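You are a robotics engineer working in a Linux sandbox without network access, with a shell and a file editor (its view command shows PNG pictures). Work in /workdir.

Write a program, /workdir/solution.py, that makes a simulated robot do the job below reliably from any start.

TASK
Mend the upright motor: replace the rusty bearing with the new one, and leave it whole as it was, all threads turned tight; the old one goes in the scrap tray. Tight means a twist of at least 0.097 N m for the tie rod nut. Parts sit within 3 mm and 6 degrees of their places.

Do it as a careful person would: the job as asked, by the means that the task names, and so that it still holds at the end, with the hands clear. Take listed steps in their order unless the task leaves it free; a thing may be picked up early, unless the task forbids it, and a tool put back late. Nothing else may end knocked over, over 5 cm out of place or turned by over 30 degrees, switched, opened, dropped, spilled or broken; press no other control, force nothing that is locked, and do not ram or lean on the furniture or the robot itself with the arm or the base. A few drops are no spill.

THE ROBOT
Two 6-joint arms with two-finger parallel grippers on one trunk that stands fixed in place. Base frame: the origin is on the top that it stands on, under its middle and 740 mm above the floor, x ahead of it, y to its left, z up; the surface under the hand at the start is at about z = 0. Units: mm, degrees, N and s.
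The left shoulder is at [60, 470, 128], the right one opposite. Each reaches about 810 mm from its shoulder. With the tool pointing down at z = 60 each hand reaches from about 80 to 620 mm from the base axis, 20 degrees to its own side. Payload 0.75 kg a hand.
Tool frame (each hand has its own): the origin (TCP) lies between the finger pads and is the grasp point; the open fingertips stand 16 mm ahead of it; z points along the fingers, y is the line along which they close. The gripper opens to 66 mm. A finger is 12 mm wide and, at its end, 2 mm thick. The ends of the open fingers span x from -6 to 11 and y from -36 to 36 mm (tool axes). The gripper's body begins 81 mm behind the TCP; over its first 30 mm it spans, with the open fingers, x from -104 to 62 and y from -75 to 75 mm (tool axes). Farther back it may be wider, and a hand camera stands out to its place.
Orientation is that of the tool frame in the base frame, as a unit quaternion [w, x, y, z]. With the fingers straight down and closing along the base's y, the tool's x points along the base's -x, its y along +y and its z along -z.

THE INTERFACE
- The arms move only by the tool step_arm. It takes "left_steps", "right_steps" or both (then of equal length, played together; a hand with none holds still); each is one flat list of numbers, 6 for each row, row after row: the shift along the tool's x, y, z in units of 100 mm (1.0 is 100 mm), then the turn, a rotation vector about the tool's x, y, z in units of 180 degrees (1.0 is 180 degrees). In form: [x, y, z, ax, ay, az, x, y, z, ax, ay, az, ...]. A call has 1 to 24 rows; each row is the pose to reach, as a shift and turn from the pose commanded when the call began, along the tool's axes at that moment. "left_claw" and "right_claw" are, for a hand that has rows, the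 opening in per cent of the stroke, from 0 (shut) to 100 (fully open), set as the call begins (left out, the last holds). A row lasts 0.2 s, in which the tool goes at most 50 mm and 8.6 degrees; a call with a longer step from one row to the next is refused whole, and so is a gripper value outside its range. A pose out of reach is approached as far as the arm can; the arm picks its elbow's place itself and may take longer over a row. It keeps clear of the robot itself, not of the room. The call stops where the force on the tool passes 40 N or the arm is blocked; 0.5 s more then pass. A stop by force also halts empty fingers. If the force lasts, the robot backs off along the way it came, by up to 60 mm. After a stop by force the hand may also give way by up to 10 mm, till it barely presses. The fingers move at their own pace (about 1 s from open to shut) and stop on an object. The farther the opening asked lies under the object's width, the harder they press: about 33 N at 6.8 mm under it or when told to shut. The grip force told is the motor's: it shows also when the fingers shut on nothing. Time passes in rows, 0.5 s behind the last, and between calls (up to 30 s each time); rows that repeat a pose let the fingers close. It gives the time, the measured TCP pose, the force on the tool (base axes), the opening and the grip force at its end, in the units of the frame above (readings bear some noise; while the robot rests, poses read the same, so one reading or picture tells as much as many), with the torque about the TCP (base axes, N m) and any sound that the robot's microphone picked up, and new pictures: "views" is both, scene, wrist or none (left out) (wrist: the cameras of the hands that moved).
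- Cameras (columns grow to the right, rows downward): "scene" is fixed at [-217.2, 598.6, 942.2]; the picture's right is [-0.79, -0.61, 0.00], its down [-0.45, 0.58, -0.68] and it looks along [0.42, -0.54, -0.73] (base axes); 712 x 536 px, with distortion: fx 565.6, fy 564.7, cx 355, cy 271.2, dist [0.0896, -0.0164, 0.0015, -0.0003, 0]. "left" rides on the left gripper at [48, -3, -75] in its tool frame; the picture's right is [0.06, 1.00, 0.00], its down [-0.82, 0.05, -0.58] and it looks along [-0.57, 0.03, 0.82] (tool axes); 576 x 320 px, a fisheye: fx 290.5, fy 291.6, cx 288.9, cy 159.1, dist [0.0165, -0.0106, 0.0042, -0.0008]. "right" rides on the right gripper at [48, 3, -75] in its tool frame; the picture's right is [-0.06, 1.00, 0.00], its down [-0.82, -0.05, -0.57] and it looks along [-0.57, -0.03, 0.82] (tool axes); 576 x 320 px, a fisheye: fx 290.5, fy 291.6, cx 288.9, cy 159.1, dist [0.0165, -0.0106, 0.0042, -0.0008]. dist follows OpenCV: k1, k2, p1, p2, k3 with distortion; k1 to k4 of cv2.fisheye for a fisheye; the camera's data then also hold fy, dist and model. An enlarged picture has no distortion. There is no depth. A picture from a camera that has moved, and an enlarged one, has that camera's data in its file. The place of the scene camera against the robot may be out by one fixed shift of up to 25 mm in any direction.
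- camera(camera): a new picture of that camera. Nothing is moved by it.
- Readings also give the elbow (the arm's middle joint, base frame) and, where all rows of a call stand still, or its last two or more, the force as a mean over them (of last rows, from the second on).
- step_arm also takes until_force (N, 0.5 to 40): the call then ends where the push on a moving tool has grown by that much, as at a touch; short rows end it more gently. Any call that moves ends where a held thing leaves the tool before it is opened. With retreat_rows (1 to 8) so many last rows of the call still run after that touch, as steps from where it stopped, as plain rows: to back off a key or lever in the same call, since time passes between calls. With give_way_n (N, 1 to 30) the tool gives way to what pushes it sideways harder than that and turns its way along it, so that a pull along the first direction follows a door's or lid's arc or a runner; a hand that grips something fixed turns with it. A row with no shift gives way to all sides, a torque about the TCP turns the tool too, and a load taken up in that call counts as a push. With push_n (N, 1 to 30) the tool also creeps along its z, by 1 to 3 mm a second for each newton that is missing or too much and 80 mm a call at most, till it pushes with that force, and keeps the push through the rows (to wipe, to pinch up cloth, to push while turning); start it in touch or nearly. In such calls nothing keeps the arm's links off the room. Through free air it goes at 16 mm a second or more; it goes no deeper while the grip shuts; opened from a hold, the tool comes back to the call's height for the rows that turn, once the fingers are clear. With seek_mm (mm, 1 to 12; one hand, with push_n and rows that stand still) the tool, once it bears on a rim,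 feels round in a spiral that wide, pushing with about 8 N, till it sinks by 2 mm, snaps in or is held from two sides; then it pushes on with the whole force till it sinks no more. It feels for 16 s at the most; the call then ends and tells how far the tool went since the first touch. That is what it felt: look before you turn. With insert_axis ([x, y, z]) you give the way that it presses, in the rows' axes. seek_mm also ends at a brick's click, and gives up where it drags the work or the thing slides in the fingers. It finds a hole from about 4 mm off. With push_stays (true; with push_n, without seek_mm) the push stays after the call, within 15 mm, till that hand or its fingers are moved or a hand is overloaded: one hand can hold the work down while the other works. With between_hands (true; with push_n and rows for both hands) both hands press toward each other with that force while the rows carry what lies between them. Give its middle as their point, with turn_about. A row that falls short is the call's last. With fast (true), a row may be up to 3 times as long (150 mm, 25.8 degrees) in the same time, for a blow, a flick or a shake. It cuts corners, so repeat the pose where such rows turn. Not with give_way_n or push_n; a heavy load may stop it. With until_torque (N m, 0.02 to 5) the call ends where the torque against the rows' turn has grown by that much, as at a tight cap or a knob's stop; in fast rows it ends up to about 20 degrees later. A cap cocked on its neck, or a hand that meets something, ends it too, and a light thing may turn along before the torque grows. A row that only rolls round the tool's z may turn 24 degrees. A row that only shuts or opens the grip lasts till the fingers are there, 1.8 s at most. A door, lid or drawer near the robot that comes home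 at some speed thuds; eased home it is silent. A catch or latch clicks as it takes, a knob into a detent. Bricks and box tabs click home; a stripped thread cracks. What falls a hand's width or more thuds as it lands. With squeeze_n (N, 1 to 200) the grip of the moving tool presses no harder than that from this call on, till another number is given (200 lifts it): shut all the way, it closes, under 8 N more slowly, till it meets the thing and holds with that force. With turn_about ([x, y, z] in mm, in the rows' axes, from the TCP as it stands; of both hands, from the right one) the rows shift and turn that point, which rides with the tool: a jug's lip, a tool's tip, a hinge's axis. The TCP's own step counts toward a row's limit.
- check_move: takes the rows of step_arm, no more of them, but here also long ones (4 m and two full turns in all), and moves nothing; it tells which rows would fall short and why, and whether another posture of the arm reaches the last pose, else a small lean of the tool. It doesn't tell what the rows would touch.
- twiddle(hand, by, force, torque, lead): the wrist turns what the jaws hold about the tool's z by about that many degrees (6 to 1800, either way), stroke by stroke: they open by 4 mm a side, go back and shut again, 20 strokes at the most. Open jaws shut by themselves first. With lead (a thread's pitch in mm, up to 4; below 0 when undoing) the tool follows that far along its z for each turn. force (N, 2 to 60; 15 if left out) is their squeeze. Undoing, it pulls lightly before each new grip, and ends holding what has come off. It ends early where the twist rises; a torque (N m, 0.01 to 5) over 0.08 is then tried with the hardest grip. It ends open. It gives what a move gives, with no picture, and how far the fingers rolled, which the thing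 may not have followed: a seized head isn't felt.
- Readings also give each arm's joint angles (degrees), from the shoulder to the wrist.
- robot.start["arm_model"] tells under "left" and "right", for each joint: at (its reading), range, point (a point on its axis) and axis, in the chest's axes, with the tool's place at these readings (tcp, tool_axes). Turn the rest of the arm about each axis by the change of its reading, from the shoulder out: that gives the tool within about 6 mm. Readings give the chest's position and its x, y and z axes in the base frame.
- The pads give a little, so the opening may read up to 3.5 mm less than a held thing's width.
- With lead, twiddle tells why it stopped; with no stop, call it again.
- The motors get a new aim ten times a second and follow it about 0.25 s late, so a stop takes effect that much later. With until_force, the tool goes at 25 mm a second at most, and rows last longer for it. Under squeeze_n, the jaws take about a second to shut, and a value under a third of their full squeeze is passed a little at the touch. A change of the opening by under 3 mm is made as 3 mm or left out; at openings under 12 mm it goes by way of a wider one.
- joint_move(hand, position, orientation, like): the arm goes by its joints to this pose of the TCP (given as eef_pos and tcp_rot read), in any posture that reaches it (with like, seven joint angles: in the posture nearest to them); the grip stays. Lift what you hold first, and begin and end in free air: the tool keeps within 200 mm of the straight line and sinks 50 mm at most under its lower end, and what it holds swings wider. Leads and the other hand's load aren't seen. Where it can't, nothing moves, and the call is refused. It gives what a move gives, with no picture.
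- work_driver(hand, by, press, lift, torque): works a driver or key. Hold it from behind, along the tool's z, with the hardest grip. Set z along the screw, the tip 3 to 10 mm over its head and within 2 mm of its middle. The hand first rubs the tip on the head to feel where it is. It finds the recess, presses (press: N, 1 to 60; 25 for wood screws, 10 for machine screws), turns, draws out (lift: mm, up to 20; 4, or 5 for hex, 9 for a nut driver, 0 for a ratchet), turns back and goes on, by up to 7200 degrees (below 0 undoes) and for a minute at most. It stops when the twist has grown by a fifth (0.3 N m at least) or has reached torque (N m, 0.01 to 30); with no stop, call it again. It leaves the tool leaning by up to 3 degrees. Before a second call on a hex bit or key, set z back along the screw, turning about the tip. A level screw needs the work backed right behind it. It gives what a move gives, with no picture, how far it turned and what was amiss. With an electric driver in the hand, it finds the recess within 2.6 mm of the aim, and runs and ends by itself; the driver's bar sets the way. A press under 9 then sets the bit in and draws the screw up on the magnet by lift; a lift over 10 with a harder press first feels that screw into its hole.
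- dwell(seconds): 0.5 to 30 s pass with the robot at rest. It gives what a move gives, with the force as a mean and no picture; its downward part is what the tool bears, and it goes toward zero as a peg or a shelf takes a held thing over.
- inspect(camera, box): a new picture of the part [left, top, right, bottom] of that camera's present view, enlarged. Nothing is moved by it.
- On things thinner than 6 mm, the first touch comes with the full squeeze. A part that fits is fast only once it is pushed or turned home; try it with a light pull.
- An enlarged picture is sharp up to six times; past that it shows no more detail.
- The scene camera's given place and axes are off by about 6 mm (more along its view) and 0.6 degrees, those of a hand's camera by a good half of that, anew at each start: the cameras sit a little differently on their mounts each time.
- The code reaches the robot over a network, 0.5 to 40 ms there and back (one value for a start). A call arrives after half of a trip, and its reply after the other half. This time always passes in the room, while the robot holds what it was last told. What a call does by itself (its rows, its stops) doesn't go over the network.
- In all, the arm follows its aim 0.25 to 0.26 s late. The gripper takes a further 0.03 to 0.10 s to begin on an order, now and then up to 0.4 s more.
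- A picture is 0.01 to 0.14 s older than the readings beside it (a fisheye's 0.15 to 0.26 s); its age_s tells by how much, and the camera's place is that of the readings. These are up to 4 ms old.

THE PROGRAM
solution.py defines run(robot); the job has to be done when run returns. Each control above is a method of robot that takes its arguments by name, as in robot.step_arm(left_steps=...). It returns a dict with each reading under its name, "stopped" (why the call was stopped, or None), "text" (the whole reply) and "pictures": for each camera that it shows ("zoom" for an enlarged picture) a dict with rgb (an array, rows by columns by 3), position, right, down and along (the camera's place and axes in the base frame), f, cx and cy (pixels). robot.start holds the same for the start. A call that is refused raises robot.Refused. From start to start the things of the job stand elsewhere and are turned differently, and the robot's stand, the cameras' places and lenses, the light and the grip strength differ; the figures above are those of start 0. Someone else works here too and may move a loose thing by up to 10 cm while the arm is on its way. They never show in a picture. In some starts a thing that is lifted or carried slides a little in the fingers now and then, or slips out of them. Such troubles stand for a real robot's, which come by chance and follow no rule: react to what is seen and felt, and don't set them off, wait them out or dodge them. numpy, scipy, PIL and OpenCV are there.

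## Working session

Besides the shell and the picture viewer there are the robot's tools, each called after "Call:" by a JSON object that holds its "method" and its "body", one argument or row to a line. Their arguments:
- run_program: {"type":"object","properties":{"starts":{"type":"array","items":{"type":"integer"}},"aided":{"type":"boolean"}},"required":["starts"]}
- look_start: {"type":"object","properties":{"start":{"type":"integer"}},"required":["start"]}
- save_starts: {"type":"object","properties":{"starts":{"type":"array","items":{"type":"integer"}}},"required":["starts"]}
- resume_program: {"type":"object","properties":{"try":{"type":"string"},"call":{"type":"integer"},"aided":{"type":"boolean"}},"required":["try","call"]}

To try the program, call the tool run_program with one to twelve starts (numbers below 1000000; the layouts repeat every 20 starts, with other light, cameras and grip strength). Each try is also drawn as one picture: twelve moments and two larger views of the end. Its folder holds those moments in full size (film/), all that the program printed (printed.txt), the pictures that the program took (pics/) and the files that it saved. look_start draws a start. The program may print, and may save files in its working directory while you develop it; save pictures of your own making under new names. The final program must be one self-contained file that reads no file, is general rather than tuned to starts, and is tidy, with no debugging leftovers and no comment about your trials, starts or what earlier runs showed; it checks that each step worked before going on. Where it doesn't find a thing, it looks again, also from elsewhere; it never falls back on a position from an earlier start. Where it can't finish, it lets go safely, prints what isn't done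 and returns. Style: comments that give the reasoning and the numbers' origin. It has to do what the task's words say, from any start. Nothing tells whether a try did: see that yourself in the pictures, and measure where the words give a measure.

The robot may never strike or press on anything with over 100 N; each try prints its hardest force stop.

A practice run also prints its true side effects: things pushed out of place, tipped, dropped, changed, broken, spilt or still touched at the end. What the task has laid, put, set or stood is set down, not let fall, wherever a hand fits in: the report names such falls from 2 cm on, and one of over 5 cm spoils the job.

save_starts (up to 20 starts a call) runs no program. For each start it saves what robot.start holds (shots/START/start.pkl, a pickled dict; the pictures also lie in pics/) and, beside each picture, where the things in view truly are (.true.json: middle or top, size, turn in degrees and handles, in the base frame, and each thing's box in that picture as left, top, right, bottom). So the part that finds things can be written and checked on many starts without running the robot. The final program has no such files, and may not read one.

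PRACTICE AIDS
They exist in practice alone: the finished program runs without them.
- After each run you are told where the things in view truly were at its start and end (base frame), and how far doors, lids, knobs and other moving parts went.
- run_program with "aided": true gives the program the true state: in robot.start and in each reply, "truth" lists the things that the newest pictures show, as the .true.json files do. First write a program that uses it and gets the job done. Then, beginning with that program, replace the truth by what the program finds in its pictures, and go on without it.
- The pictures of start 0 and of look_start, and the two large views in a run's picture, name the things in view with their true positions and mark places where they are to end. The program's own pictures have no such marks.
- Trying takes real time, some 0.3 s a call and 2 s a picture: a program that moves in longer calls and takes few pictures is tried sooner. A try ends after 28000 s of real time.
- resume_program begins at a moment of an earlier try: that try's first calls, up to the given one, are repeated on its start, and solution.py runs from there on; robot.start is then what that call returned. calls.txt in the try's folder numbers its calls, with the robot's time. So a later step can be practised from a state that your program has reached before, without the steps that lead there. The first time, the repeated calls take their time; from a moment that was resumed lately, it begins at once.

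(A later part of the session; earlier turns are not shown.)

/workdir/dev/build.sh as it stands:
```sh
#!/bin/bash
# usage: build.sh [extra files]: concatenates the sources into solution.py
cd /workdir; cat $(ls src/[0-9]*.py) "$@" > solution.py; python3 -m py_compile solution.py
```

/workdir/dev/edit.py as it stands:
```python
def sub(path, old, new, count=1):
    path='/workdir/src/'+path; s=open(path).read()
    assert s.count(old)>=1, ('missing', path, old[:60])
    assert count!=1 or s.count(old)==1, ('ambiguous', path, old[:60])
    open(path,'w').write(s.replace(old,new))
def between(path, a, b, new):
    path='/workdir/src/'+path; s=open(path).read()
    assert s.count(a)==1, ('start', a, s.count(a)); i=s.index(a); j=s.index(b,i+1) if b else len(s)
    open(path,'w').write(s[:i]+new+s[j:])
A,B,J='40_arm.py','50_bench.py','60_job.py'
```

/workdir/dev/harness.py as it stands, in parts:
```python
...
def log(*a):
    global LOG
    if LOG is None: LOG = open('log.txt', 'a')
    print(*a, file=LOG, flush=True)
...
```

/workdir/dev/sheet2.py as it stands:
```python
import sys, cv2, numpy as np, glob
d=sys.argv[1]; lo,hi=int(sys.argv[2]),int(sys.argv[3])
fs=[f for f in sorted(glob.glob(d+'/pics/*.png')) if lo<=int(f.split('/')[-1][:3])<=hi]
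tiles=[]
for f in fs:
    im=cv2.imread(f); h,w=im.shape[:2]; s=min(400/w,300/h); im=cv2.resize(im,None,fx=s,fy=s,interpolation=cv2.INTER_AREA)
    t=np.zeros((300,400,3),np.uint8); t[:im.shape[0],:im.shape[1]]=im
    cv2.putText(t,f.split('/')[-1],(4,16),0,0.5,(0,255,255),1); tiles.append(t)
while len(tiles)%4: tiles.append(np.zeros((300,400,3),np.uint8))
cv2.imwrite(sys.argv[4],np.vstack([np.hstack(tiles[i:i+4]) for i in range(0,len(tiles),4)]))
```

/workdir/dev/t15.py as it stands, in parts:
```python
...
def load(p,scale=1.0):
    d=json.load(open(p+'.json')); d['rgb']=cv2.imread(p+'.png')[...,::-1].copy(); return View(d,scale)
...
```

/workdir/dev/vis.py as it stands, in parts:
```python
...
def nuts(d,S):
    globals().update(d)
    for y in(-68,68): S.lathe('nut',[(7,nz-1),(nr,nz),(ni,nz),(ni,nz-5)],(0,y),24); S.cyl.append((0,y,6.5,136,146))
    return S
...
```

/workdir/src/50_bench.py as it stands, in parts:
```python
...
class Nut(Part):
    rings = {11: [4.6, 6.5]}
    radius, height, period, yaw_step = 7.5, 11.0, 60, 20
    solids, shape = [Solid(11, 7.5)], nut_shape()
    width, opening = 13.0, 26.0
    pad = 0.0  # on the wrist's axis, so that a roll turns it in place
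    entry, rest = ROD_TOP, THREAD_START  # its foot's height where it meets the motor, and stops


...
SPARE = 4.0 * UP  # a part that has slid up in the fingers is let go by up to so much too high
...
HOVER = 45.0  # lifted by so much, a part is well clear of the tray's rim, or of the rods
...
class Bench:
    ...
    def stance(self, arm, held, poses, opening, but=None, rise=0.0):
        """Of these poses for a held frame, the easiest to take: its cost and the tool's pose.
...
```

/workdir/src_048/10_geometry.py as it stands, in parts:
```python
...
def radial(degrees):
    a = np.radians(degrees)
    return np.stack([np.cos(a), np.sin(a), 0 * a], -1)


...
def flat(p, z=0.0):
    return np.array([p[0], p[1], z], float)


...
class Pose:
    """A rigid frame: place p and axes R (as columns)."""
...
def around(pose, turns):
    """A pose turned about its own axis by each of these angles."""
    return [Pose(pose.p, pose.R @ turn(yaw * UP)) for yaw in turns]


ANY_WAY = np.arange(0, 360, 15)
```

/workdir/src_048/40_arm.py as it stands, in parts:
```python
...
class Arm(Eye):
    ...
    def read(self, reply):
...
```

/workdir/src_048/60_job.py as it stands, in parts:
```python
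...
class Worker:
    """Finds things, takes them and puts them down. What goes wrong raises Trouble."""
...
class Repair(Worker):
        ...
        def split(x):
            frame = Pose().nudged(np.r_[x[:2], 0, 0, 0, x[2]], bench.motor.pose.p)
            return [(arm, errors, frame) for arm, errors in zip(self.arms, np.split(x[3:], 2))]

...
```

```bash
cd /workdir; cat dev/inject.py; cat dev/plansim.py; cat dev/fuzz.py
```

```text
# ======== slip injection
def inject(robot, job):
    rng = np.random.default_rng(int(abs(robot.start['left_eef_pos'][0] * 10 + robot.start['right_eef_pos'][1] * 1000)) + SEED)
    todo = {}
    for name, ps in INJECT.items():
        for phase, p in zip(('off', 'on'), ps):
            if rng.random() < p: todo[name, phase] = 0.0 if rng.random() < LOW else rng.uniform(0.05, 0.9)
    log('INJECT', todo)
    carry = Worker.carry
    def g(self, arm, poses, height):
        part = arm.load; key = part.name, 'off' if self.bench.on_motor(arm.tool @ arm.held) else 'on'
        if key not in todo: return carry(self, arm, poses, height)
        frac = todo.pop(key); drive = Arm.drive
        def cut(s, path, **o):
            Arm.drive = drive
            k = int(frac * len(path))
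            if k: drive(s, path[:k], **o)
            else: s.shift(rng.uniform(0, 25) * UP)
            log('TROUBLE INJECTED', key, 'at', fmt(s.tool @ s.held))
            s.claw(part.opening); s.claw(0)
            return 'the held thing left the tool'
        Arm.drive = cut
        try: return carry(self, arm, poses, height)
        finally: Arm.drive = drive
    Worker.carry = g
"""Offline test of the planning: perfect vision, ideal arms. usage: plansim.py layouts... """
exec(open('/workdir/dev/lib.py').read()); exec(open('/workdir/dev/trace.py').read())
import json, traceback
class Fake:
    class Refused(Exception): pass
    def __init__(s, k): s.start = pickle.load(open(f'/workdir/shots/{k}/start.pkl', 'rb')); s.n = 0
NEW = {0:(27,-95),1:(52,-149),2:(82,72),3:(132,-89),4:(3,-141),5:(293,-49),6:(221,-35),7:(133,-52),8:(69,-78),9:(15,-113),10:(215,-53),11:(33,-255),12:(88,-122),13:(181,-298),14:(84,-43),15:(91,-134),16:(165,-87),17:(112,-71),18:(155,-3),19:(21,-180)}
def truth_of(k):
    T = {}
    for c in ('left', 'right', 'scene'):
        for t in json.load(open(f'/workdir/shots/{k}/pics/000_{c}.true.json'))['things']: T[t['name']] = t
    return T
S = {}; AUDIT = True
def leaf_dist(P):
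    L = S['leaf']; Q = L.local(P)   # x along the board, y depth (front at -96)
    d = np.maximum.reduce([(-96 + 0.5 * Q[..., 2] - Q[..., 1]) / 1.118, np.abs(Q[..., 0]) - 210, Q[..., 2] - 265, Q[..., 1] - 96])
    return d
def dense(opening, cache={}):
    opening = round(opening)
    if opening not in cache:
        pts = []
        for z in np.arange(-70, -15, 4.):
            x0, x1, y0, y1 = (np.interp(-z, (-16, 16, 40, 54, 70), e) for e in ((-2, -13, -22, -28, -20), (9, 15, 20, 28, 20), (0, 3, 5, 6, 6), (2, 16, 25, 27, 27)))
            pts += [(x, s * (opening / 2 + y), z) for x in np.linspace(x0, x1, 9) for y in np.linspace(y0, y1, 4) for s in (-1, 1)]
        pts += [(x, y, z) for x in range(-18, 19, 6) for y in range(-76, 77, 4) for z in (-72, -86, -101)]
        back = np.array(((-38, -85), (-63, -110), (-82, -103), (-101, -94), (-115, -122), (-94, -131)))
        pts += [(x, y, z) for y in range(-21, 22, 6) for a, b in zip(back, back[1:]) for x, z in np.linspace(a, b, 8)]
        pts += [(x, y, z) for y in (-11, -4, 4, 11) for x, z in ((52, -72), (57, -78), (62, -84), (57, -90), (52, -95))]
        cache[opening] = np.array(pts, float)
    return cache[opening]
def audit(arm, q):
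    b = S.get('bench'); tool = arm.tool_at(q)
    if b is None or b.motor.pose is None: return
    H = dense(arm.width)
    if S.get('travel'):
        H = np.vstack([H, hand_points(round(arm.width))[0][:60]])
        if arm.load: H = np.vstack([H, arm.held.at(arm.load.outline())])
    P = tool.at(H); key = 'routemin' if S.get('travel') else 'bodymin'
    for name, d in [('top', P[:, 2]), ('fixed', np.min([solid.distance(pose.local(P)) for pose, solid in b.FIXED], 0))] + [(t.name, t.distance(P)) for t in b.things if t.pose]:
        i = d.argmin()
        if d[i] < S[key][0]: S[key] = (round(d[i], 1), name, S['step'][:22], H[i].round(), tool.p.round())
def note(arm, q):
    audit(arm, q)
    tool = arm.tool_at(q); P = tool.at(hand_points(arm.width)[0])
    if arm.load: P = np.vstack([P, (tool @ arm.held).at(arm.load.outline())])
    P = np.vstack([P, np.linspace(tool.p, tool.at(arm.WRIST), 5)])
    d = leaf_dist(P).min()
    if d < S['leafmin'][0]: S['leafmin'] = (round(d), S['step'], tool.p.round())
def play(self, aims, claw=None, **o):
    if claw is not None: self.width = claw
    if o.get('until_force') == 38: self.snapped = True; return 'force'
    off = self.aim - self.q; self.aim = np.array(aims[-1]); self.q = self.aim - off; note(self, self.q)
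    self.twist = 0.3 if S.get('tight') and S['tight']() else 0
def drive(self, path, mm=35, claw=None, **o):
    if claw is not None: self.width = claw
    for a, b in zip([self.q] + list(path), path):
        for q in self.ramp(a, b, 8 if AUDIT else 25): note(self, q)
    self.q = np.array(path[-1]); self.aim = self.aim_for(self.q)
Arm.play, Arm.drive = play, drive
Arm.get_in_step = Arm.calibrate = Arm.rest = Arm.relax = lambda s: None
Arm.learn_sag = lambda s, q: None
Arm.settle = lambda s, goal, *a, **k: s.line(goal)
Arm.lower = lambda s, goal, *a, **k: s.line(goal)
Worker.fix = lambda *a: None; Worker.check_hold = lambda *a: None
def check(s, arm, t):
    if s.bench.mounted(t) and not isinstance(t, Nut): t.pose = s.bench.seat(t)
    return True
Worker.check = check
def shut(s, arm, part): arm.width = part.width
_drag = Worker.drag
def drag(s, part): p = part.pose.p; t0 = time.process_time(); _drag(s, part); S['out'].append('%.0fs' % (time.process_time() - t0)); S['out'].append('DRAG%s>%s' % (p[:2].round(), part.pose.p[:2].round()))
Worker.drag = drag
Worker.shut = shut
def bare(s, arm, place, r):
    s.watch(place, 160 + 1.5 * r, [arm]); ok = leaf_dist(place[None])[0] * 1.118 > r; g = place + r * np.concatenate([radial(np.arange(0, 360, 10.)) * k for k in (.3, .6, .8, 1)]); s.bench.clutter += list(g[leaf_dist(g) < 0]); S['out'].append('bare%s%s' % (place[:2].astype(int), '' if ok else 'NO')); return ok
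Worker.bare = bare
_travel = Worker.travel
def travel(s, *a, **k):
    S['travel'] = S.get('travel', 0) + 1
    try: return _travel(s, *a, **k)
    finally: S['travel'] -= 1
Worker.travel = travel
_plan = Bench.plan
def plan(s, arms, grips, stops, opening, but=None, rise=0):
    c, way = _plan(s, arms, grips, stops, opening, but, rise)
    if but is not None and len(S['out']) < 40 and sys._getframe(1).f_code.co_name != 'slide' and sys._getframe(2).f_code.co_name != 'free_spot': S['out'].append('%s:%s' % (but.name[:3], '%s%.0f/%.1f' % (way[0].name[0], way[2][0].tilt, c) if way else '-'))
    return c, way
Bench.plan = plan
def sim(k, seed, new=None):
    rng = np.random.default_rng(seed); T = truth_of(k); job = Repair(Fake(k)); b = job.bench
    lf = T['leaflet']; L = upright(flat(lf['centre']), lf['yaw'])
    if L.R[0, 1] < 0: L = upright(L.p, lf['yaw'] + 180)
    S.update(bench=b, bodymin=(99,), routemin=(99,), leaf=L, leafmin=(999,), step='ready', out=[], tight=None)
    for arm in job.arms:
        if seed: arm.errors[:] = rng.normal(size=9) * [.5, .3, .3, 2.5, 1.5, 3, 4, 4, .3]
        job.park(arm)
    b.motor.pose = upright(flat(T['ribbed end shield']['centre']) + (flat(rng.normal(size=2) * 3) if seed else 0))
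    tr = T['scrap tray']; b.tray.pose = upright(flat(tr.get('centre') or tr['top']), tr['yaw']); b.new.pose = upright(flat(NEW[k] if new is None else new))
    for part in (*b.nuts, b.shield): part.pose = b.seat(part)
    job.arms.sort(key=lambda arm: norm(arm.shoulder - b.motor.pose.p))
    for arm in job.arms:
        for turns in (ANY_WAY, *np.split(ANY_WAY, 4)):
            with suppress(Trouble): job.watch(flat(b.motor.pose.p, 135), 200, [arm], turns)
    t0 = time.process_time(); bad = []
    for name, step in job.steps()[3:]:
        S['step'] = name
        if 'screw' in name: nut = step.args[0]; S['tight'] = lambda: nut.pose is not None and nut.pose.p[2] <= NUT_SEAT and job.arm.width < 14
        try: step()
        except Trouble as e: bad.append(f'{name}: {e}'); job.arm.load = None; break
    return '%2d %s body%s leaf%s cpu%.0f | %s' % (k, 'FAIL ' + str(bad) if bad else 'ok', ' '.join(map(str, S['bodymin'] + ('ROUTE',) + S['routemin'])), S['leafmin'][0], time.process_time() - t0, ' '.join(S['out']))
if __name__ == '__main__':
    seed = int(sys.argv[1])
    for k in map(int, sys.argv[2:]): print(sim(k, seed), flush=True)
import sys; seeds=range(int(sys.argv[1]),int(sys.argv[2])); sys.argv=['x']
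src=open('/workdir/dev/plansim.py').read().replace("if __name__ == '__main__':","if 0:")
src=src.replace("    for part in (*b.nuts, b.shield): part.pose = b.seat(part)\n","""    for part in (*b.nuts, b.shield): part.pose = b.seat(part)
    thing = b.tray if seed % 2 else b.new; home = thing.pose
    for _ in range(200):
        thing.pose = home.moved(rng.uniform(30, 100) * radial(rng.uniform(0, 360)))
        rim = thing.pose.at(np.array([(x, y, 5.) for x in np.linspace(-70, 70, 15) for y in np.linspace(-50, 50, 11)]) if thing is b.tray else b.new.outline()[:12] + 5 * UP)
        if b.distance(rim, thing).min() > 15 and rim[:, 0].min() > -15 and leaf_dist(rim).min() > 15: break
    else: thing.pose = home
    S['out'].append('%s@%s' % (thing.name, thing.pose.p[:2].round()))
""")
exec(src)
for seed in seeds: print(seed, sim(int(np.random.default_rng(seed).integers(20)), seed)[:420], flush=True)
```

```bash
cd /workdir; python3 dev/sheet2.py runs/048_start70 298 460 /tmp/s70.png; python3 - <<'E'
import cv2
im=cv2.imread('/tmp/s70.png'); print(im.shape)
cv2.imwrite('/tmp/s70a.png', im[:1200]); cv2.imwrite('/tmp/s70b.png', im[1200:])
E
```

```text
(2400, 1600, 3)
```

View /workdir/runs/048_start70/film.png

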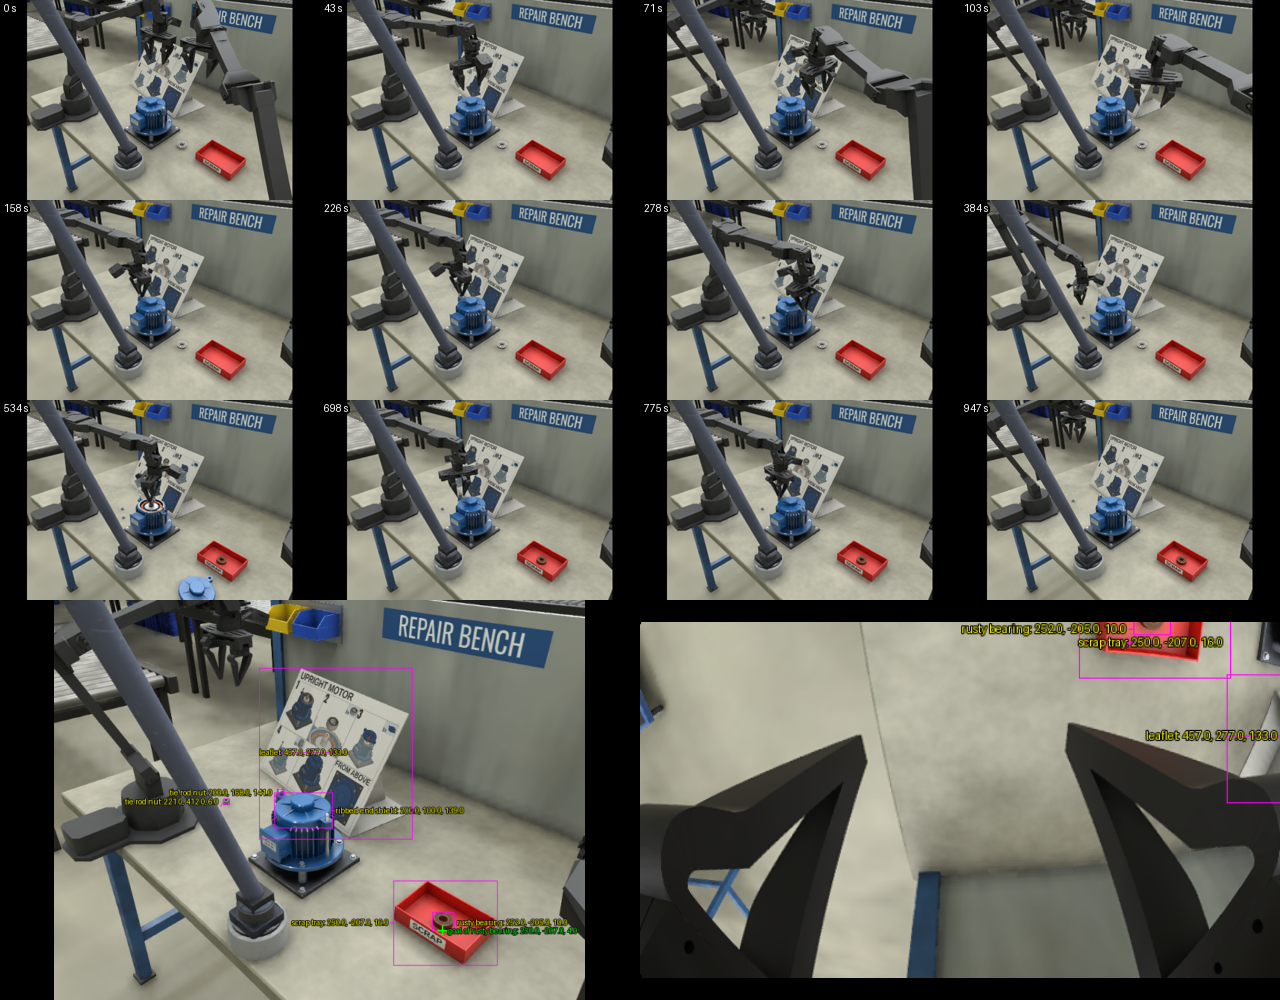

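View /tmp/s70a.png

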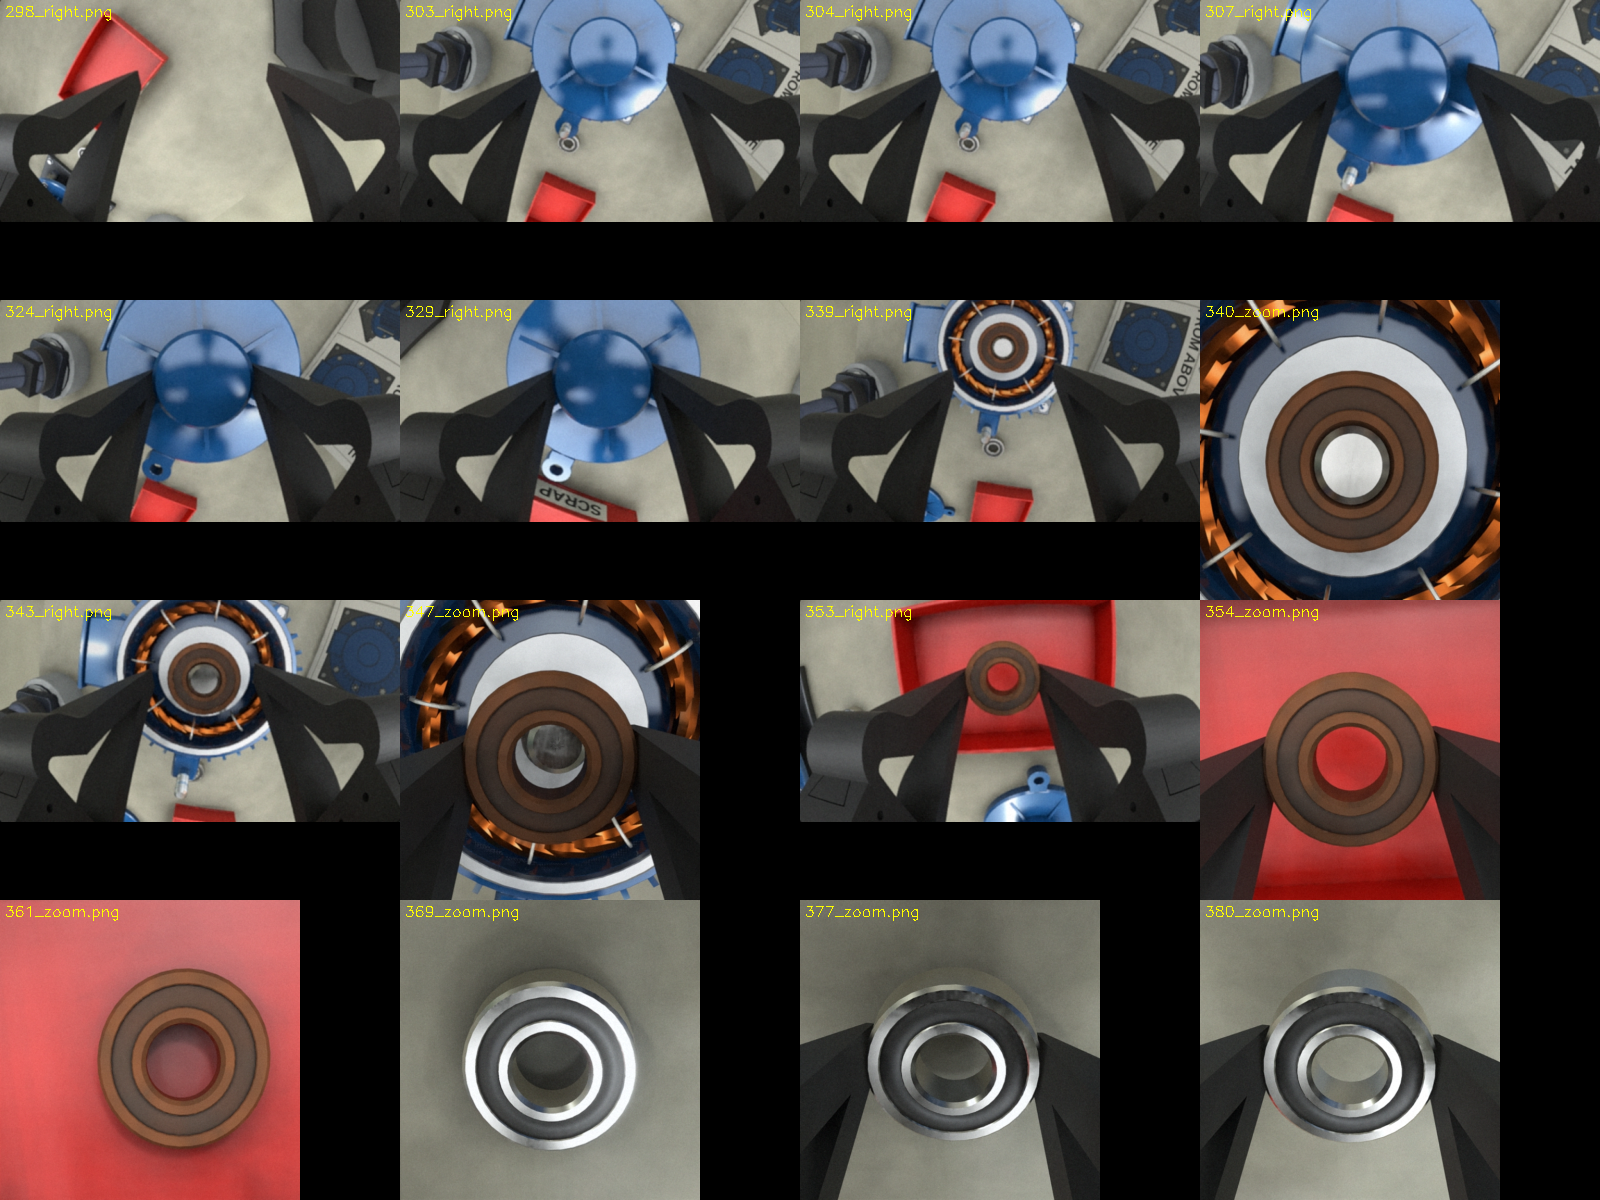

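```bash
cd /workdir; sed -n 296,470p runs/048_start70/calls.txt | awk '{printf "%s | ", $0} END {print ""}'
```

```text
296 451.9 s step_arm | 297 453.6 s step_arm | 298 456.7 s step_arm | 299 461.0 s step_arm | 300 462.0 s dwell | 301 462.0 s camera | 302 462.4 s inspect | 303 465.1 s step_arm | 304 466.1 s dwell | 305 466.1 s camera | 306 467.6 s step_arm | 307 470.1 s step_arm | 308 471.1 s dwell | 309 471.1 s inspect | 310 472.6 s step_arm | 311 477.6 s step_arm | 312 482.5 s step_arm | 313 483.5 s dwell | 314 483.5 s camera | 315 483.6 s inspect | 316 485.9 s step_arm | 317 487.0 s step_arm | 318 487.9 s step_arm | 319 489.0 s step_arm | 320 490.5 s step_arm | 321 491.6 s dwell | 322 491.6 s inspect | 323 495.5 s step_arm | 324 498.8 s step_arm | 325 501.9 s step_arm | 326 507.4 s step_arm | 327 512.8 s step_arm | 328 513.8 s dwell | 329 513.8 s inspect | 330 516.2 s step_arm | 331 517.3 s step_arm | 332 518.2 s step_arm | 333 519.1 s step_arm | 334 520.2 s step_arm | 335 522.6 s step_arm | 336 523.6 s dwell | 337 523.6 s inspect | 338 525.3 s step_arm | 339 526.3 s dwell | 340 526.3 s inspect | 341 528.6 s step_arm | 342 531.7 s step_arm | 343 532.7 s dwell | 344 532.7 s camera | 345 533.1 s inspect | 346 534.2 s step_arm | 347 535.1 s step_arm | 348 536.0 s step_arm | 349 536.9 s step_arm | 350 537.9 s dwell | 351 537.9 s inspect | 352 539.0 s step_arm | 353 540.0 s step_arm | 354 540.9 s step_arm | 355 541.8 s step_arm | 356 542.7 s step_arm | 357 543.6 s step_arm | 358 544.5 s step_arm | 359 546.0 s step_arm | 360 547.0 s dwell | 361 547.0 s camera | 362 547.4 s inspect | 363 548.6 s step_arm | 364 549.5 s step_arm | 365 550.5 s dwell | 366 550.5 s camera | 367 552.4 s step_arm | 368 554.8 s step_arm | 369 556.2 s step_arm | 370 557.2 s dwell | 371 557.2 s camera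 | 372 557.6 s inspect | 373 558.7 s joint_move | 374 560.4 s step_arm | 375 565.5 s step_arm | 376 569.1 s step_arm | 377 572.5 s step_arm | 378 573.5 s dwell | 379 573.5 s camera | 380 576.0 s step_arm | 381 577.6 s step_arm | 382 580.0 s step_arm | 383 581.0 s dwell | 384 581.0 s camera | 385 583.1 s step_arm | 386 587.9 s step_arm | 387 588.9 s dwell | 388 588.9 s camera | 389 590.0 s step_arm | 390 590.9 s step_arm | 391 591.9 s step_arm | 392 592.8 s step_arm | 393 593.7 s step_arm | 394 594.6 s step_arm | 395 595.6 s dwell | 396 595.6 s camera | 397 596.7 s step_arm | 398 597.6 s step_arm | 399 598.5 s step_arm | 400 599.5 s step_arm | 401 600.4 s step_arm | 402 601.3 s step_arm | 403 602.8 s step_arm | 404 603.8 s dwell | 405 603.8 s camera | 406 604.2 s camera | 407 606.3 s step_arm | 408 610.4 s step_arm | 409 614.4 s step_arm | 410 617.5 s step_arm | 411 620.7 s step_arm | 412 621.7 s dwell | 413 621.7 s inspect | 414 624.3 s step_arm | 415 625.2 s step_arm | 416 626.1 s step_arm | 417 627.0 s step_arm | 418 627.9 s step_arm | 419 629.0 s step_arm | 420 631.4 s step_arm | 421 632.4 s dwell | 422 632.4 s inspect | 423 634.5 s step_arm | 424 636.2 s step_arm | 425 637.2 s dwell | 426 637.2 s camera | 427 637.6 s inspect | 428 638.8 s step_arm | 429 639.7 s step_arm | 430 640.6 s step_arm | 431 641.5 s step_arm | 432 642.5 s dwell | 433 642.5 s inspect | 434 643.5 s step_arm | 435 644.5 s step_arm | 436 645.4 s step_arm | 437 646.9 s step_arm | 438 648.1 s step_arm | 439 649.0 s step_arm | 440 649.8 s step_arm | 441 650.5 s step_arm | 442 651.2 s step_arm | 443 651.9 s step_arm | 444 652.6 s step_arm | 445 653.3 s step_arm | 446 654.3 s step_arm | 447 658.2 s step_arm | 448 658.9 s step_arm | 449 659.9 s dwell | 450 659.9 s camera | 451 660.4 s inspect | 452 661.5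 s step_arm | 453 662.7 s step_arm | 454 663.4 s step_arm | 455 667.0 s step_arm | 456 667.9 s step_arm | 457 668.8 s step_arm | 458 672.3 s step_arm | 459 673.3 s dwell | 460 673.3 s camera | 461 673.8 s inspect | 462 674.9 s step_arm | 463 675.8 s step_arm | 464 676.5 s step_arm | 465 680.2 s step_arm | 466 681.1 s step_arm | 467 682.0 s step_arm | 468 685.6 s step_arm | 469 686.6 s dwell | 470 686.6 s camera | 
```

```bash
cd /workdir; ls runs/048_start70/film; python3 - <<'E'
import cv2, numpy as np, glob
for f in sorted(glob.glob('/workdir/runs/048_start70/film/*')):
    im=cv2.imread(f)
    if im is None: continue
    im=im.astype(int); red=(im[...,2]>1.6*im[...,:2].max(2)+10)
    n,lab,st,c=cv2.connectedComponentsWithStats(red.astype(np.uint8))
    k=st[1:,4].argmax()+1
    print(f.split('/')[-1], im.shape, st[k])
E
python3 - <<'E'
import json
for n in ('369_zoom','377_zoom','380_zoom','353_right','354_zoom','361_zoom','329_right'):
    d=json.load(open(f'/workdir/runs/048_start70/pics/{n}.json')); print(n, {k:d[k] for k in d if k in('position','along','right','down')})
E
```

```text
00_0s.png
01_43s.png
02_71s.png
03_103s.png
04_158s.png
05_226s.png
06_278s.png
07_384s.png
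08_534s.png
09_698s.png
10_775s.png
11_947s.png
00_0s.png (400, 640, 3) [ 391  279  102   83 4252]
01_43s.png (400, 640, 3) [ 391  279  102   82 4223]
02_71s.png (400, 640, 3) [ 391  279  102   82 4214]
03_103s.png (400, 640, 3) [ 391  279  102   82 4220]
04_158s.png (400, 640, 3) [ 391  279  102   82 4222]
05_226s.png (400, 640, 3) [ 391  279  102   82 4222]
06_278s.png (400, 640, 3) [ 391  279  102   82 4217]
07_384s.png (400, 640, 3) [ 391  279  102   82 4221]
08_534s.png (400, 640, 3) [ 394  281  102   83 4071]
09_698s.png (400, 640, 3) [ 394  281  102   83 4072]
10_775s.png (400, 640, 3) [ 394  281  102   83 4072]
11_947s.png (400, 640, 3) [ 394  281  103   83 4098]
369_zoom {'position': [183.7, -19.2, 136.8], 'right': [0.6679, 0.7423, -0.054], 'down': [0.6413, -0.5372, 0.5478], 'along': [0.3776, -0.4005, -0.8349]}
377_zoom {'position': [182.9, -18.1, 110.0], 'right': [0.6659, 0.7449, -0.042], 'down': [0.6437, -0.5451, 0.5371], 'along': [0.3772, -0.3847, -0.8424]}
380_zoom {'position': [182.8, -18.8, 125.5], 'right': [0.6633, 0.7472, -0.0422], 'down': [0.6461, -0.5433, 0.5361], 'along': [0.3777, -0.3829, -0.8431]}
353_right {'position': [273.2, -207.4, 146.4], 'right': [-0.1084, -0.9934, -0.0377], 'down': [-0.9311, 0.0881, 0.3539], 'along': [-0.3483, 0.0735, -0.9345]}
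354_zoom {'position': [273.2, -207.4, 146.4], 'right': [-0.1084, -0.9934, -0.0376], 'down': [-0.9311, 0.0882, 0.3539], 'along': [-0.3483, 0.0734, -0.9345]}
361_zoom {'position': [259.6, -208.0, 148.8], 'right': [-0.1095, -0.9924, -0.0565], 'down': [-0.9323, 0.0829, 0.3521], 'along': [-0.3447, 0.0912, -0.9343]}
329_right {'position': [67.5, -231.5, 145.0], 'right': [-0.4008, 0.9162, -0.0049], 'down': [0.8648, 0.3801, 0.3282], 'along': [0.3025, 0.1273, -0.9446]}
```

```bash
cd /workdir; python3 - <<'E'
exec(open('/workdir/dev/edit.py').read())
sub(B, """    pad = 0.0  # on the wrist's axis, so that a roll turns it in place
""", """    pad = 0.0  # on the wrist's axis, so that a roll turns it in place
    sides = {0: 0.0, 20: 6.0, 40: 6.0}  # by its corners only where its flats can't be got at
""")
E
cat > dev/opt.py <<'E'
STOP, TRIES = 99, 3
def inject(robot, job):
    # first nut: laid near the shoulder / second nut: corner grip
    free_spot = Worker.free_spot
    rng = np.random.default_rng(int(abs(robot.start['left_eef_pos'][0] * 10 + robot.start['right_eef_pos'][1] * 1000)))
    def g(self, part, near, holds):
        if part is self.bench.nuts[1] and part not in self.bench.spots:
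            arm = holds[0][1]; s = np.sign(arm.shoulder[1])
            for r in (135, 150, 165, 180, 200):
                place = flat(arm.shoulder) + r * radial(-s * rng.uniform(10, 70))
                cost, tool = self.bench.stance(arm, holds[0][2], around(Pose(place + SPARE), ANY_WAY), part.opening, part, HOVER)
                if tool:
                    log('FORCED SPOT', place, r); self.bench.spots[part] = place
                    return around(Pose(place), ANY_WAY)
        return free_spot(self, part, near, holds)
    Worker.free_spot = g
    job.bench.nuts[0].sides = {int(rng.choice([20, 40, 30])): 0.0}; log('FORCED SIDE', job.bench.nuts[0].sides)
E
dev/build.sh dev/harness.py dev/trace.py dev/opt.py dev/main.py
```

```text
(no output)
```

Call:
{"method": "run_program", "body": {
  "starts": [0,1,4,10,11,13],
  "aided": true
}}

```text
start 0: the program ran to its end; ended at 1085 s after 835 calls; force stops 1, the hardest at 45 N; side effects: none; picture: runs/050_start0/film.png
truly, at the start (base frame, mm): ribbed end shield middle [200.0, 100.0, 139.0], turned -90.0 degrees; new bearing middle [27.0, -95.0, 6.0], turned -101.0 degrees; tie rod nut middle [200.0, 168.0, 142.0], turned -90.0 degrees; tie rod nut middle [200.0, 32.0, 142.0], turned -90.0 degrees; scrap tray top [213.0, -157.0, 4.0], turned -52.0 degrees; scrap tray middle [213.0, -157.0, 16.0], turned -52.0 degrees; leaflet middle [567.0, 304.0, 133.0], turned -88.0 degrees
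truly, at the end (base frame, mm): ribbed end shield middle [200.0, 100.0, 139.0], turned -90.0 degrees; tie rod nut middle [200.0, 168.0, 141.0], turned 42.0 degrees; tie rod nut middle [200.0, 32.0, 141.0], turned 30.0 degrees; rusty bearing middle [214.0, -156.0, 10.0], turned -128.0 degrees; scrap tray top [214.0, -156.0, 4.0], turned -53.0 degrees; leaflet middle [567.0, 304.0, 133.0], turned -88.0 degrees; scrap tray middle [214.0, -156.0, 16.0], turned -53.0 degrees
done 835

start 1: the program ran to its end; ended at 1072 s after 807 calls; force stops 1, the hardest at 42 N; side effects: none; picture: runs/050_start1/film.png
truly, at the start (base frame, mm): ribbed end shield middle [200.0, -100.0, 139.0], turned -90.0 degrees; new bearing middle [52.0, -149.0, 6.0], turned -102.0 degrees; tie rod nut middle [200.0, -32.0, 142.0], turned -90.0 degrees; tie rod nut middle [200.0, -168.0, 142.0], turned -90.0 degrees; scrap tray top [222.0, -324.0, 4.0], turned -5.0 degrees; scrap tray middle [222.0, -324.0, 16.0], turned -5.0 degrees; leaflet middle [460.0, 180.0, 133.0], turned -104.0 degrees
truly, at the end (base frame, mm): ribbed end shield middle [200.0, -100.0, 139.0], turned -90.0 degrees; tie rod nut middle [200.0, -32.0, 141.0], turned 43.0 degrees; tie rod nut middle [200.0, -168.0, 141.0], turned 40.0 degrees; rusty bearing middle [222.0, -324.0, 10.0], turned -125.0 degrees; scrap tray top [222.0, -324.0, 4.0], turned -5.0 degrees; scrap tray middle [222.0, -324.0, 16.0], turned -5.0 degrees; leaflet middle [460.0, 180.0, 133.0], turned -104.0 degrees
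take the second nut off - the right arm has no clear way to [ 170. -303.   49.]
done 807

start 4: the program ran to its end; ended at 1036 s after 757 calls; force stops 1, the hardest at 41 N; side effects: none; picture: runs/050_start4/film.png
truly, at the start (base frame, mm): ribbed end shield middle [150.0, 50.0, 139.0], turned -90.0 degrees; new bearing middle [3.0, -141.0, 6.0], turned -80.0 degrees; tie rod nut middle [150.0, 118.0, 142.0], turned -90.0 degrees; tie rod nut middle [150.0, -18.0, 142.0], turned -90.0 degrees; scrap tray top [200.0, -250.0, 4.0], turned -90.0 degrees; scrap tray middle [200.0, -250.0, 16.0], turned -90.0 degrees; leaflet middle [411.0, 279.0, 133.0], turned -103.0 degrees
truly, at the end (base frame, mm): ribbed end shield middle [150.0, 50.0, 139.0], turned -90.0 degrees; tie rod nut middle [150.0, 118.0, 141.0], turned -94.0 degrees; tie rod nut middle [150.0, -18.0, 141.0], turned 29.0 degrees; rusty bearing middle [200.0, -251.0, 10.0], turned 15.0 degrees; scrap tray top [200.0, -250.0, 4.0], turned -90.0 degrees; leaflet middle [411.0, 279.0, 133.0], turned -103.0 degrees; scrap tray middle [200.0, -250.0, 16.0], turned -90.0 degrees
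take the second nut off - the right arm has no clear way to [ 180. -310.   51.]
done 757

start 10: the program ran to its end; ended at 981 s after 745 calls; force stops 1, the hardest at 44 N; side effects: none; picture: runs/050_start10/film.png
truly, at the start (base frame, mm): ribbed end shield middle [200.0, 100.0, 139.0], turned -90.0 degrees; new bearing middle [215.0, -53.0, 6.0], turned -170.0 degrees; tie rod nut middle [200.0, 168.0, 142.0], turned -90.0 degrees; tie rod nut middle [200.0, 32.0, 142.0], turned -90.0 degrees; scrap tray top [250.0, -200.0, 4.0], turned -90.0 degrees; leaflet middle [457.0, 277.0, 133.0], turned -100.0 degrees; scrap tray middle [250.0, -200.0, 16.0], turned -90.0 degrees
truly, at the end (base frame, mm): ribbed end shield middle [200.0, 100.0, 139.0], turned -90.0 degrees; tie rod nut middle [200.0, 168.0, 141.0], turned -139.0 degrees; tie rod nut middle [200.0, 32.0, 141.0], turned -33.0 degrees; rusty bearing middle [251.0, -199.0, 10.0], turned 165.0 degrees; scrap tray top [250.0, -200.0, 4.0], turned -90.0 degrees; leaflet middle [457.0, 277.0, 133.0], turned -100.0 degrees; scrap tray middle [250.0, -200.0, 16.0], turned -90.0 degrees
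done 745

start 11: the program ran to its end; ended at 978 s after 752 calls; force stops 0; side effects: none; picture: runs/050_start11/film.png
truly, at the start (base frame, mm): ribbed end shield middle [200.0, 0.0, 139.0], turned -90.0 degrees; new bearing middle [33.0, -255.0, 6.0], turned 133.0 degrees; tie rod nut middle [200.0, 68.0, 142.0], turned -90.0 degrees; tie rod nut middle [200.0, -68.0, 142.0], turned -90.0 degrees; scrap tray top [208.0, -206.0, 4.0], turned 103.0 degrees; scrap tray middle [208.0, -206.0, 16.0], turned 103.0 degrees; leaflet middle [485.0, 229.0, 133.0], turned -85.0 degrees
truly, at the end (base frame, mm): ribbed end shield middle [200.0, 0.0, 139.0], turned -90.0 degrees; tie rod nut middle [200.0, 68.0, 141.0], turned -21.0 degrees; tie rod nut middle [200.0, -68.0, 141.0], turned -15.0 degrees; rusty bearing middle [209.0, -206.0, 10.0], turned -92.0 degrees; scrap tray top [208.0, -206.0, 4.0], turned 103.0 degrees; leaflet middle [485.0, 229.0, 133.0], turned -85.0 degrees; scrap tray middle [208.0, -206.0, 16.0], turned 103.0 degrees
done 752

start 13: the program ran to its end; ended at 924 s after 700 calls; force stops 2, the hardest at 48 N; side effects: none; picture: runs/050_start13/film.png
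truly, at the start (base frame, mm): ribbed end shield middle [200.0, 50.0, 139.0], turned -90.0 degrees; new bearing middle [181.0, -298.0, 6.0], turned 75.0 degrees; tie rod nut middle [200.0, 118.0, 142.0], turned -90.0 degrees; tie rod nut middle [200.0, -18.0, 142.0], turned -90.0 degrees; scrap tray top [226.0, -150.0, 4.0], turned 116.0 degrees; scrap tray middle [226.0, -150.0, 16.0], turned 116.0 degrees; leaflet middle [531.0, 356.0, 133.0], turned -103.0 degrees
truly, at the end (base frame, mm): ribbed end shield middle [200.0, 50.0, 139.0], turned -90.0 degrees; tie rod nut middle [294.0, 287.0, 6.0], turned 14.0 degrees; tie rod nut middle [222.0, 371.0, 7.0], turned 26.0 degrees; rusty bearing middle [228.0, -150.0, 10.0], turned 176.0 degrees; scrap tray top [226.0, -150.0, 4.0], turned 116.0 degrees; scrap tray middle [226.0, -150.0, 16.0], turned 116.0 degrees; leaflet middle [531.0, 356.0, 133.0], turned -103.0 degrees
take the second nut off - the second nut has not been set down as it should
screw the first nut tight - the first nut is nowhere to be seen
screw the first nut tight - the first nut is nowhere to be seen
screw the first nut tight - the first nut is nowhere to be seen
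```

```bash
cd /workdir; for s in 0 1 4 10 11 13; do echo "=== $s"; grep -nE "FORCED|TROUBLE|! " runs/050_start$s/log.txt | head -20; done; echo; sed -n '/STEP 5/,/STEP 6/p' runs/050_start13/log.txt | tail -40 | cut -c1-330
```

```text
=== 0
1:FORCED SIDE {40: 0.0}
181:FORCED SPOT [213.16 341.39   0.  ] 200
=== 1
1:FORCED SIDE {30: 0.0}
149:FORCED SPOT [ 169.9  -302.94    0.  ] 200
204: ! travel: the right arm has no clear way to [ 170. -303.   49.]
205:! carry: the right arm has no clear way to [ 170. -303.   49.]
206:TROUBLE the right arm has no clear way to [ 170. -303.   49.]
=== 4
1:FORCED SIDE {40: 0.0}
157:FORCED SPOT [ 180.01 -310.08    0.  ] 200
212: ! travel: the right arm has no clear way to [ 180. -310.   51.]
213:! carry: the right arm has no clear way to [ 180. -310.   51.]
214:TROUBLE the right arm has no clear way to [ 180. -310.   51.]
=== 10
1:FORCED SIDE {40: 0.0}
=== 11
1:FORCED SIDE {30: 0.0}
149:FORCED SPOT [ 146.94 -289.73    0.  ] 200
=== 13
1:FORCED SIDE {20: 0.0}
156:FORCED SPOT [229.45 363.87   0.  ] 200
216:! set_down: the second nut has not been set down as it should
217:TROUBLE the second nut has not been set down as it should
468:  ! search: the first nut is nowhere to be seen
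469: ! find: the first nut is nowhere to be seen
470:! take: the first nut is nowhere to be seen
471:TROUBLE the first nut is nowhere to be seen
541: ! search: the first nut is nowhere to be seen
542:! find: the first nut is nowhere to be seen
543:TROUBLE the first nut is nowhere to be seen
613: ! search: the first nut is nowhere to be seen
614:! find: the first nut is nowhere to be seen
615:TROUBLE the first nut is nowhere to be seen

grip_nut(left, <[203.9 -16.4 155. ] y90.6 t0.0>, second nut, 1) -> 299.51 q[  74.1   31.7   56.6   -0.3   91.6 -132.4] lag[ 0.04 -0.84 -0.53  0.15  0.14 -0.14] F[ 2. -6.  5.] w11.8 tip[204.6 -16.9 146.6] (5c 0.5s)
shift([0. 0. 1.]) -> None q[  74.1   31.7   56.7   -0.3   91.6 -132.4] lag[ 0.04 -0.8  -0.78  0.15  0.38 -0.15] F[ 2. -6.  4.] w11.8 tip[204.6 -16.9 146.6] (1c 0.0s)
turn_nut(left, second nut, 299.51) -> None tw 0.04 w 11.8 q6 166.4 z 143.50 (1c 0.0s)
> lift(left, second nut)  #272
 shift([ 0.   0.  21.5]) -> None q[ 74.2  32.2  51.5  -0.3  96.6 166.8] lag[-0.06 -0.73 -0.72  0.12 -0.15  0.16] F[-3. 12. -4.] w11.8 tip[203.4 -16.  169.1] foot<[203.4 -15.5 165.4] y-149.8 t0.3> (1c 0.0s)
 check_hold(left) -> None v061 0.58 held [-1.38  0.07 19.7 ] [   0.8   -0.5 -119.1] d[-0.1  0.8 -0.   0.8 -0.1 -0.7] q[ 74.2  32.2  51.5  -0.3  96.6 166.8] lag[-0.07 -0.73 -0.72  0.15 -0.12  0.15] F[0] w11.8 tip[203.4 -16.1 169.1] foot<[203.3 -14.7 165.4] y-150.5 t1.1> (2c 0.1s)
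> carry(left, [<[229.5 363.9   0. ] y0.0 t0.0>..24], 30)  #275
 travel(left, <[228.6 364.6  49.7] y135.9 t0.7>) -> None q[ 32.5 -18.  145.7  -0.4  53.8  -9.2] lag[ 0.21  0.29 -0.07 -0.02 -0.55 -0.08] F[2. 1. 3.] w11.8 tip[226.4 367.   32.9] foot<[227.4 366.2  29.1] y75.1 t0.6> (3c 0.2s)
< carry -> <[229.5 363.9   0. ] y75.0 t0.0>  (3c 0.3s)
> set_down(left, <[229.5 363.9   0. ] y75.0 t0.0>)  #278
 check_hold(left) -> None v062 0.62 held [-1.45  0.05 19.62] [   0.7   -0.5 -119.1] d[ 0.2 -0.3 -0.7  0.   0.  -0. ] q[ 32.5 -17.8 145.8  -0.4  53.6  -9.2] lag[ 0.2   0.13 -0.14 -0.03 -0.3  -0.08] F[0] w11.8 tip[226.5 366.8  32. ] foot<[227.5 365.9  28.4] y75.1 t0.6> (2c 0.1s)
   CALL 282 step_arm {} -> stopped in row 4 (left hand): the force on the tool passed its limit at 48 N (the readings are from after the stop); the commanded pose is now the measured one
 shift([ -0.   -0.  -11.4]) -> stopped in row 4 (left hand): the force on the tool passed i q[ 32.7 -14.1 147.7  -0.4  47.1  -9.2] lag[ 0.16 -0.03 -0.36 -0.   -0.67 -0.19] F[-2.  1.  5.] w11.8 tip[229.  364.2  11.2] foot<[230.1 363.3   7.6] y74.9 t0.2> (1c 0.0s)
! set_down: the second nut has not been set down as it should
TROUBLE the second nut has not been set down as it should
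   TRUE ribbed end shield [200.0, 50.0, 139.0] [156.0, 112.0, 28.0] yaw -90.0 tilt 0
   TRUE new bearing [181.0, -298.0, 6.0] [35.0, 35.0, 11.0] yaw 75.0 tilt 0
   TRUE tie rod nut [230.0, 358.0, 6.0] [15.0, 13.0, 11.0] yaw 14.0 tilt 1
   TRUE tie rod nut [228.0, 363.0, 16.0] [15.0, 13.0, 11.0] yaw 15.0 tilt 4
   TRUE scrap tray None [128.0, 88.0] yaw 116.0 tilt None
   TRUE leaflet [531.0, 356.0, 133.0] [420.0, 193.0, 265.0] yaw -103.0 tilt 0
   TRUE scrap tray [226.0, -150.0, 16.0] [140.0, 100.0, 32.0] yaw 116.0 tilt 0
> recover()  #283
   CALL 286 step_arm {'until_force': 18} -> stopped in row 4 (left hand): the force on the tool changed by as much as was asked; the commanded pose now lies on the row's line, as far along as the tool got
> find(second nut)  #289
 > search(second nut)  #289
  travel(left, <[292.6 473.9 215.3] y60.0 t15.0>) -> None q[  11.7  -27.7  120.5  -14.5   82.9 -104.6] lag[-0.31 -0.05 -1.14 -0.2  -0.12 -0.63] F[-3. -0. -3.] w65.9 tip[294.4 477.3 198.2] (3c 0.1s)
  > spot(left, second nut)  #292
   candidates(., [-50, -520], [520, 520], 0.00) -> [[220.5 371.3   0. ]..18] [221. 371.] [295. 289.] [276. 118.] [491. 422.] [280. 140.] v063 (0c 0.3s)
   match_found(., [220.5 371.3   0. ]) -> fit(0.16/21 <[223.2 370.9  -1. ] y39.0 t0.5> d[ 2.7 -0.4 -1.  -0.1 -0.1 19. ]) second nut v064 (0c 0.3s)
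   match_found(., [295.2 289.1   0. ]) -> fit(0.45/60 <[295.7 288.    1.8] y14.7 t1.1> d[ 0.5 -1.2  1.8  1.1 -0.3 -5.3]) second nut v065 (0c 0.3s)
  < spot -> fit(0.45/60 <[295.7 288.    1.8] y14.7 t1.1> d[ 0.5 -1.2  1.8  1.1 -0.3 -5.3])  (4c 0.9s)
 < search -> [left, fit(0.45/60 <[295.7 288.    1.8] y14.7 t1.1> d[ 0.5 -1.2  1.8  1.1 -0.3 -5.3])]  (7c 1.1s)
> find(second nut)  #296
   TRUE ribbed end shield [200.0, 50.0, 139.0] [156.0, 112.0, 28.0] yaw -90.0 tilt 0
   TRUE new bearing [181.0, -298.0, 6.0] [35.0, 35.0, 11.0] yaw 75.0 tilt 0
   TRUE tie rod nut [294.0, 287.0, 6.0] [15.0, 13.0, 11.0] yaw 14.0 tilt 0
   TRUE tie rod nut [222.0, 371.0, 7.0] [15.0, 13.0, 11.0] yaw 26.0 tilt 90
CHECKPOINT 6 call 298 t 447.2
==== STEP 6 take the end shield off #298 wall 687 01:36:53
```

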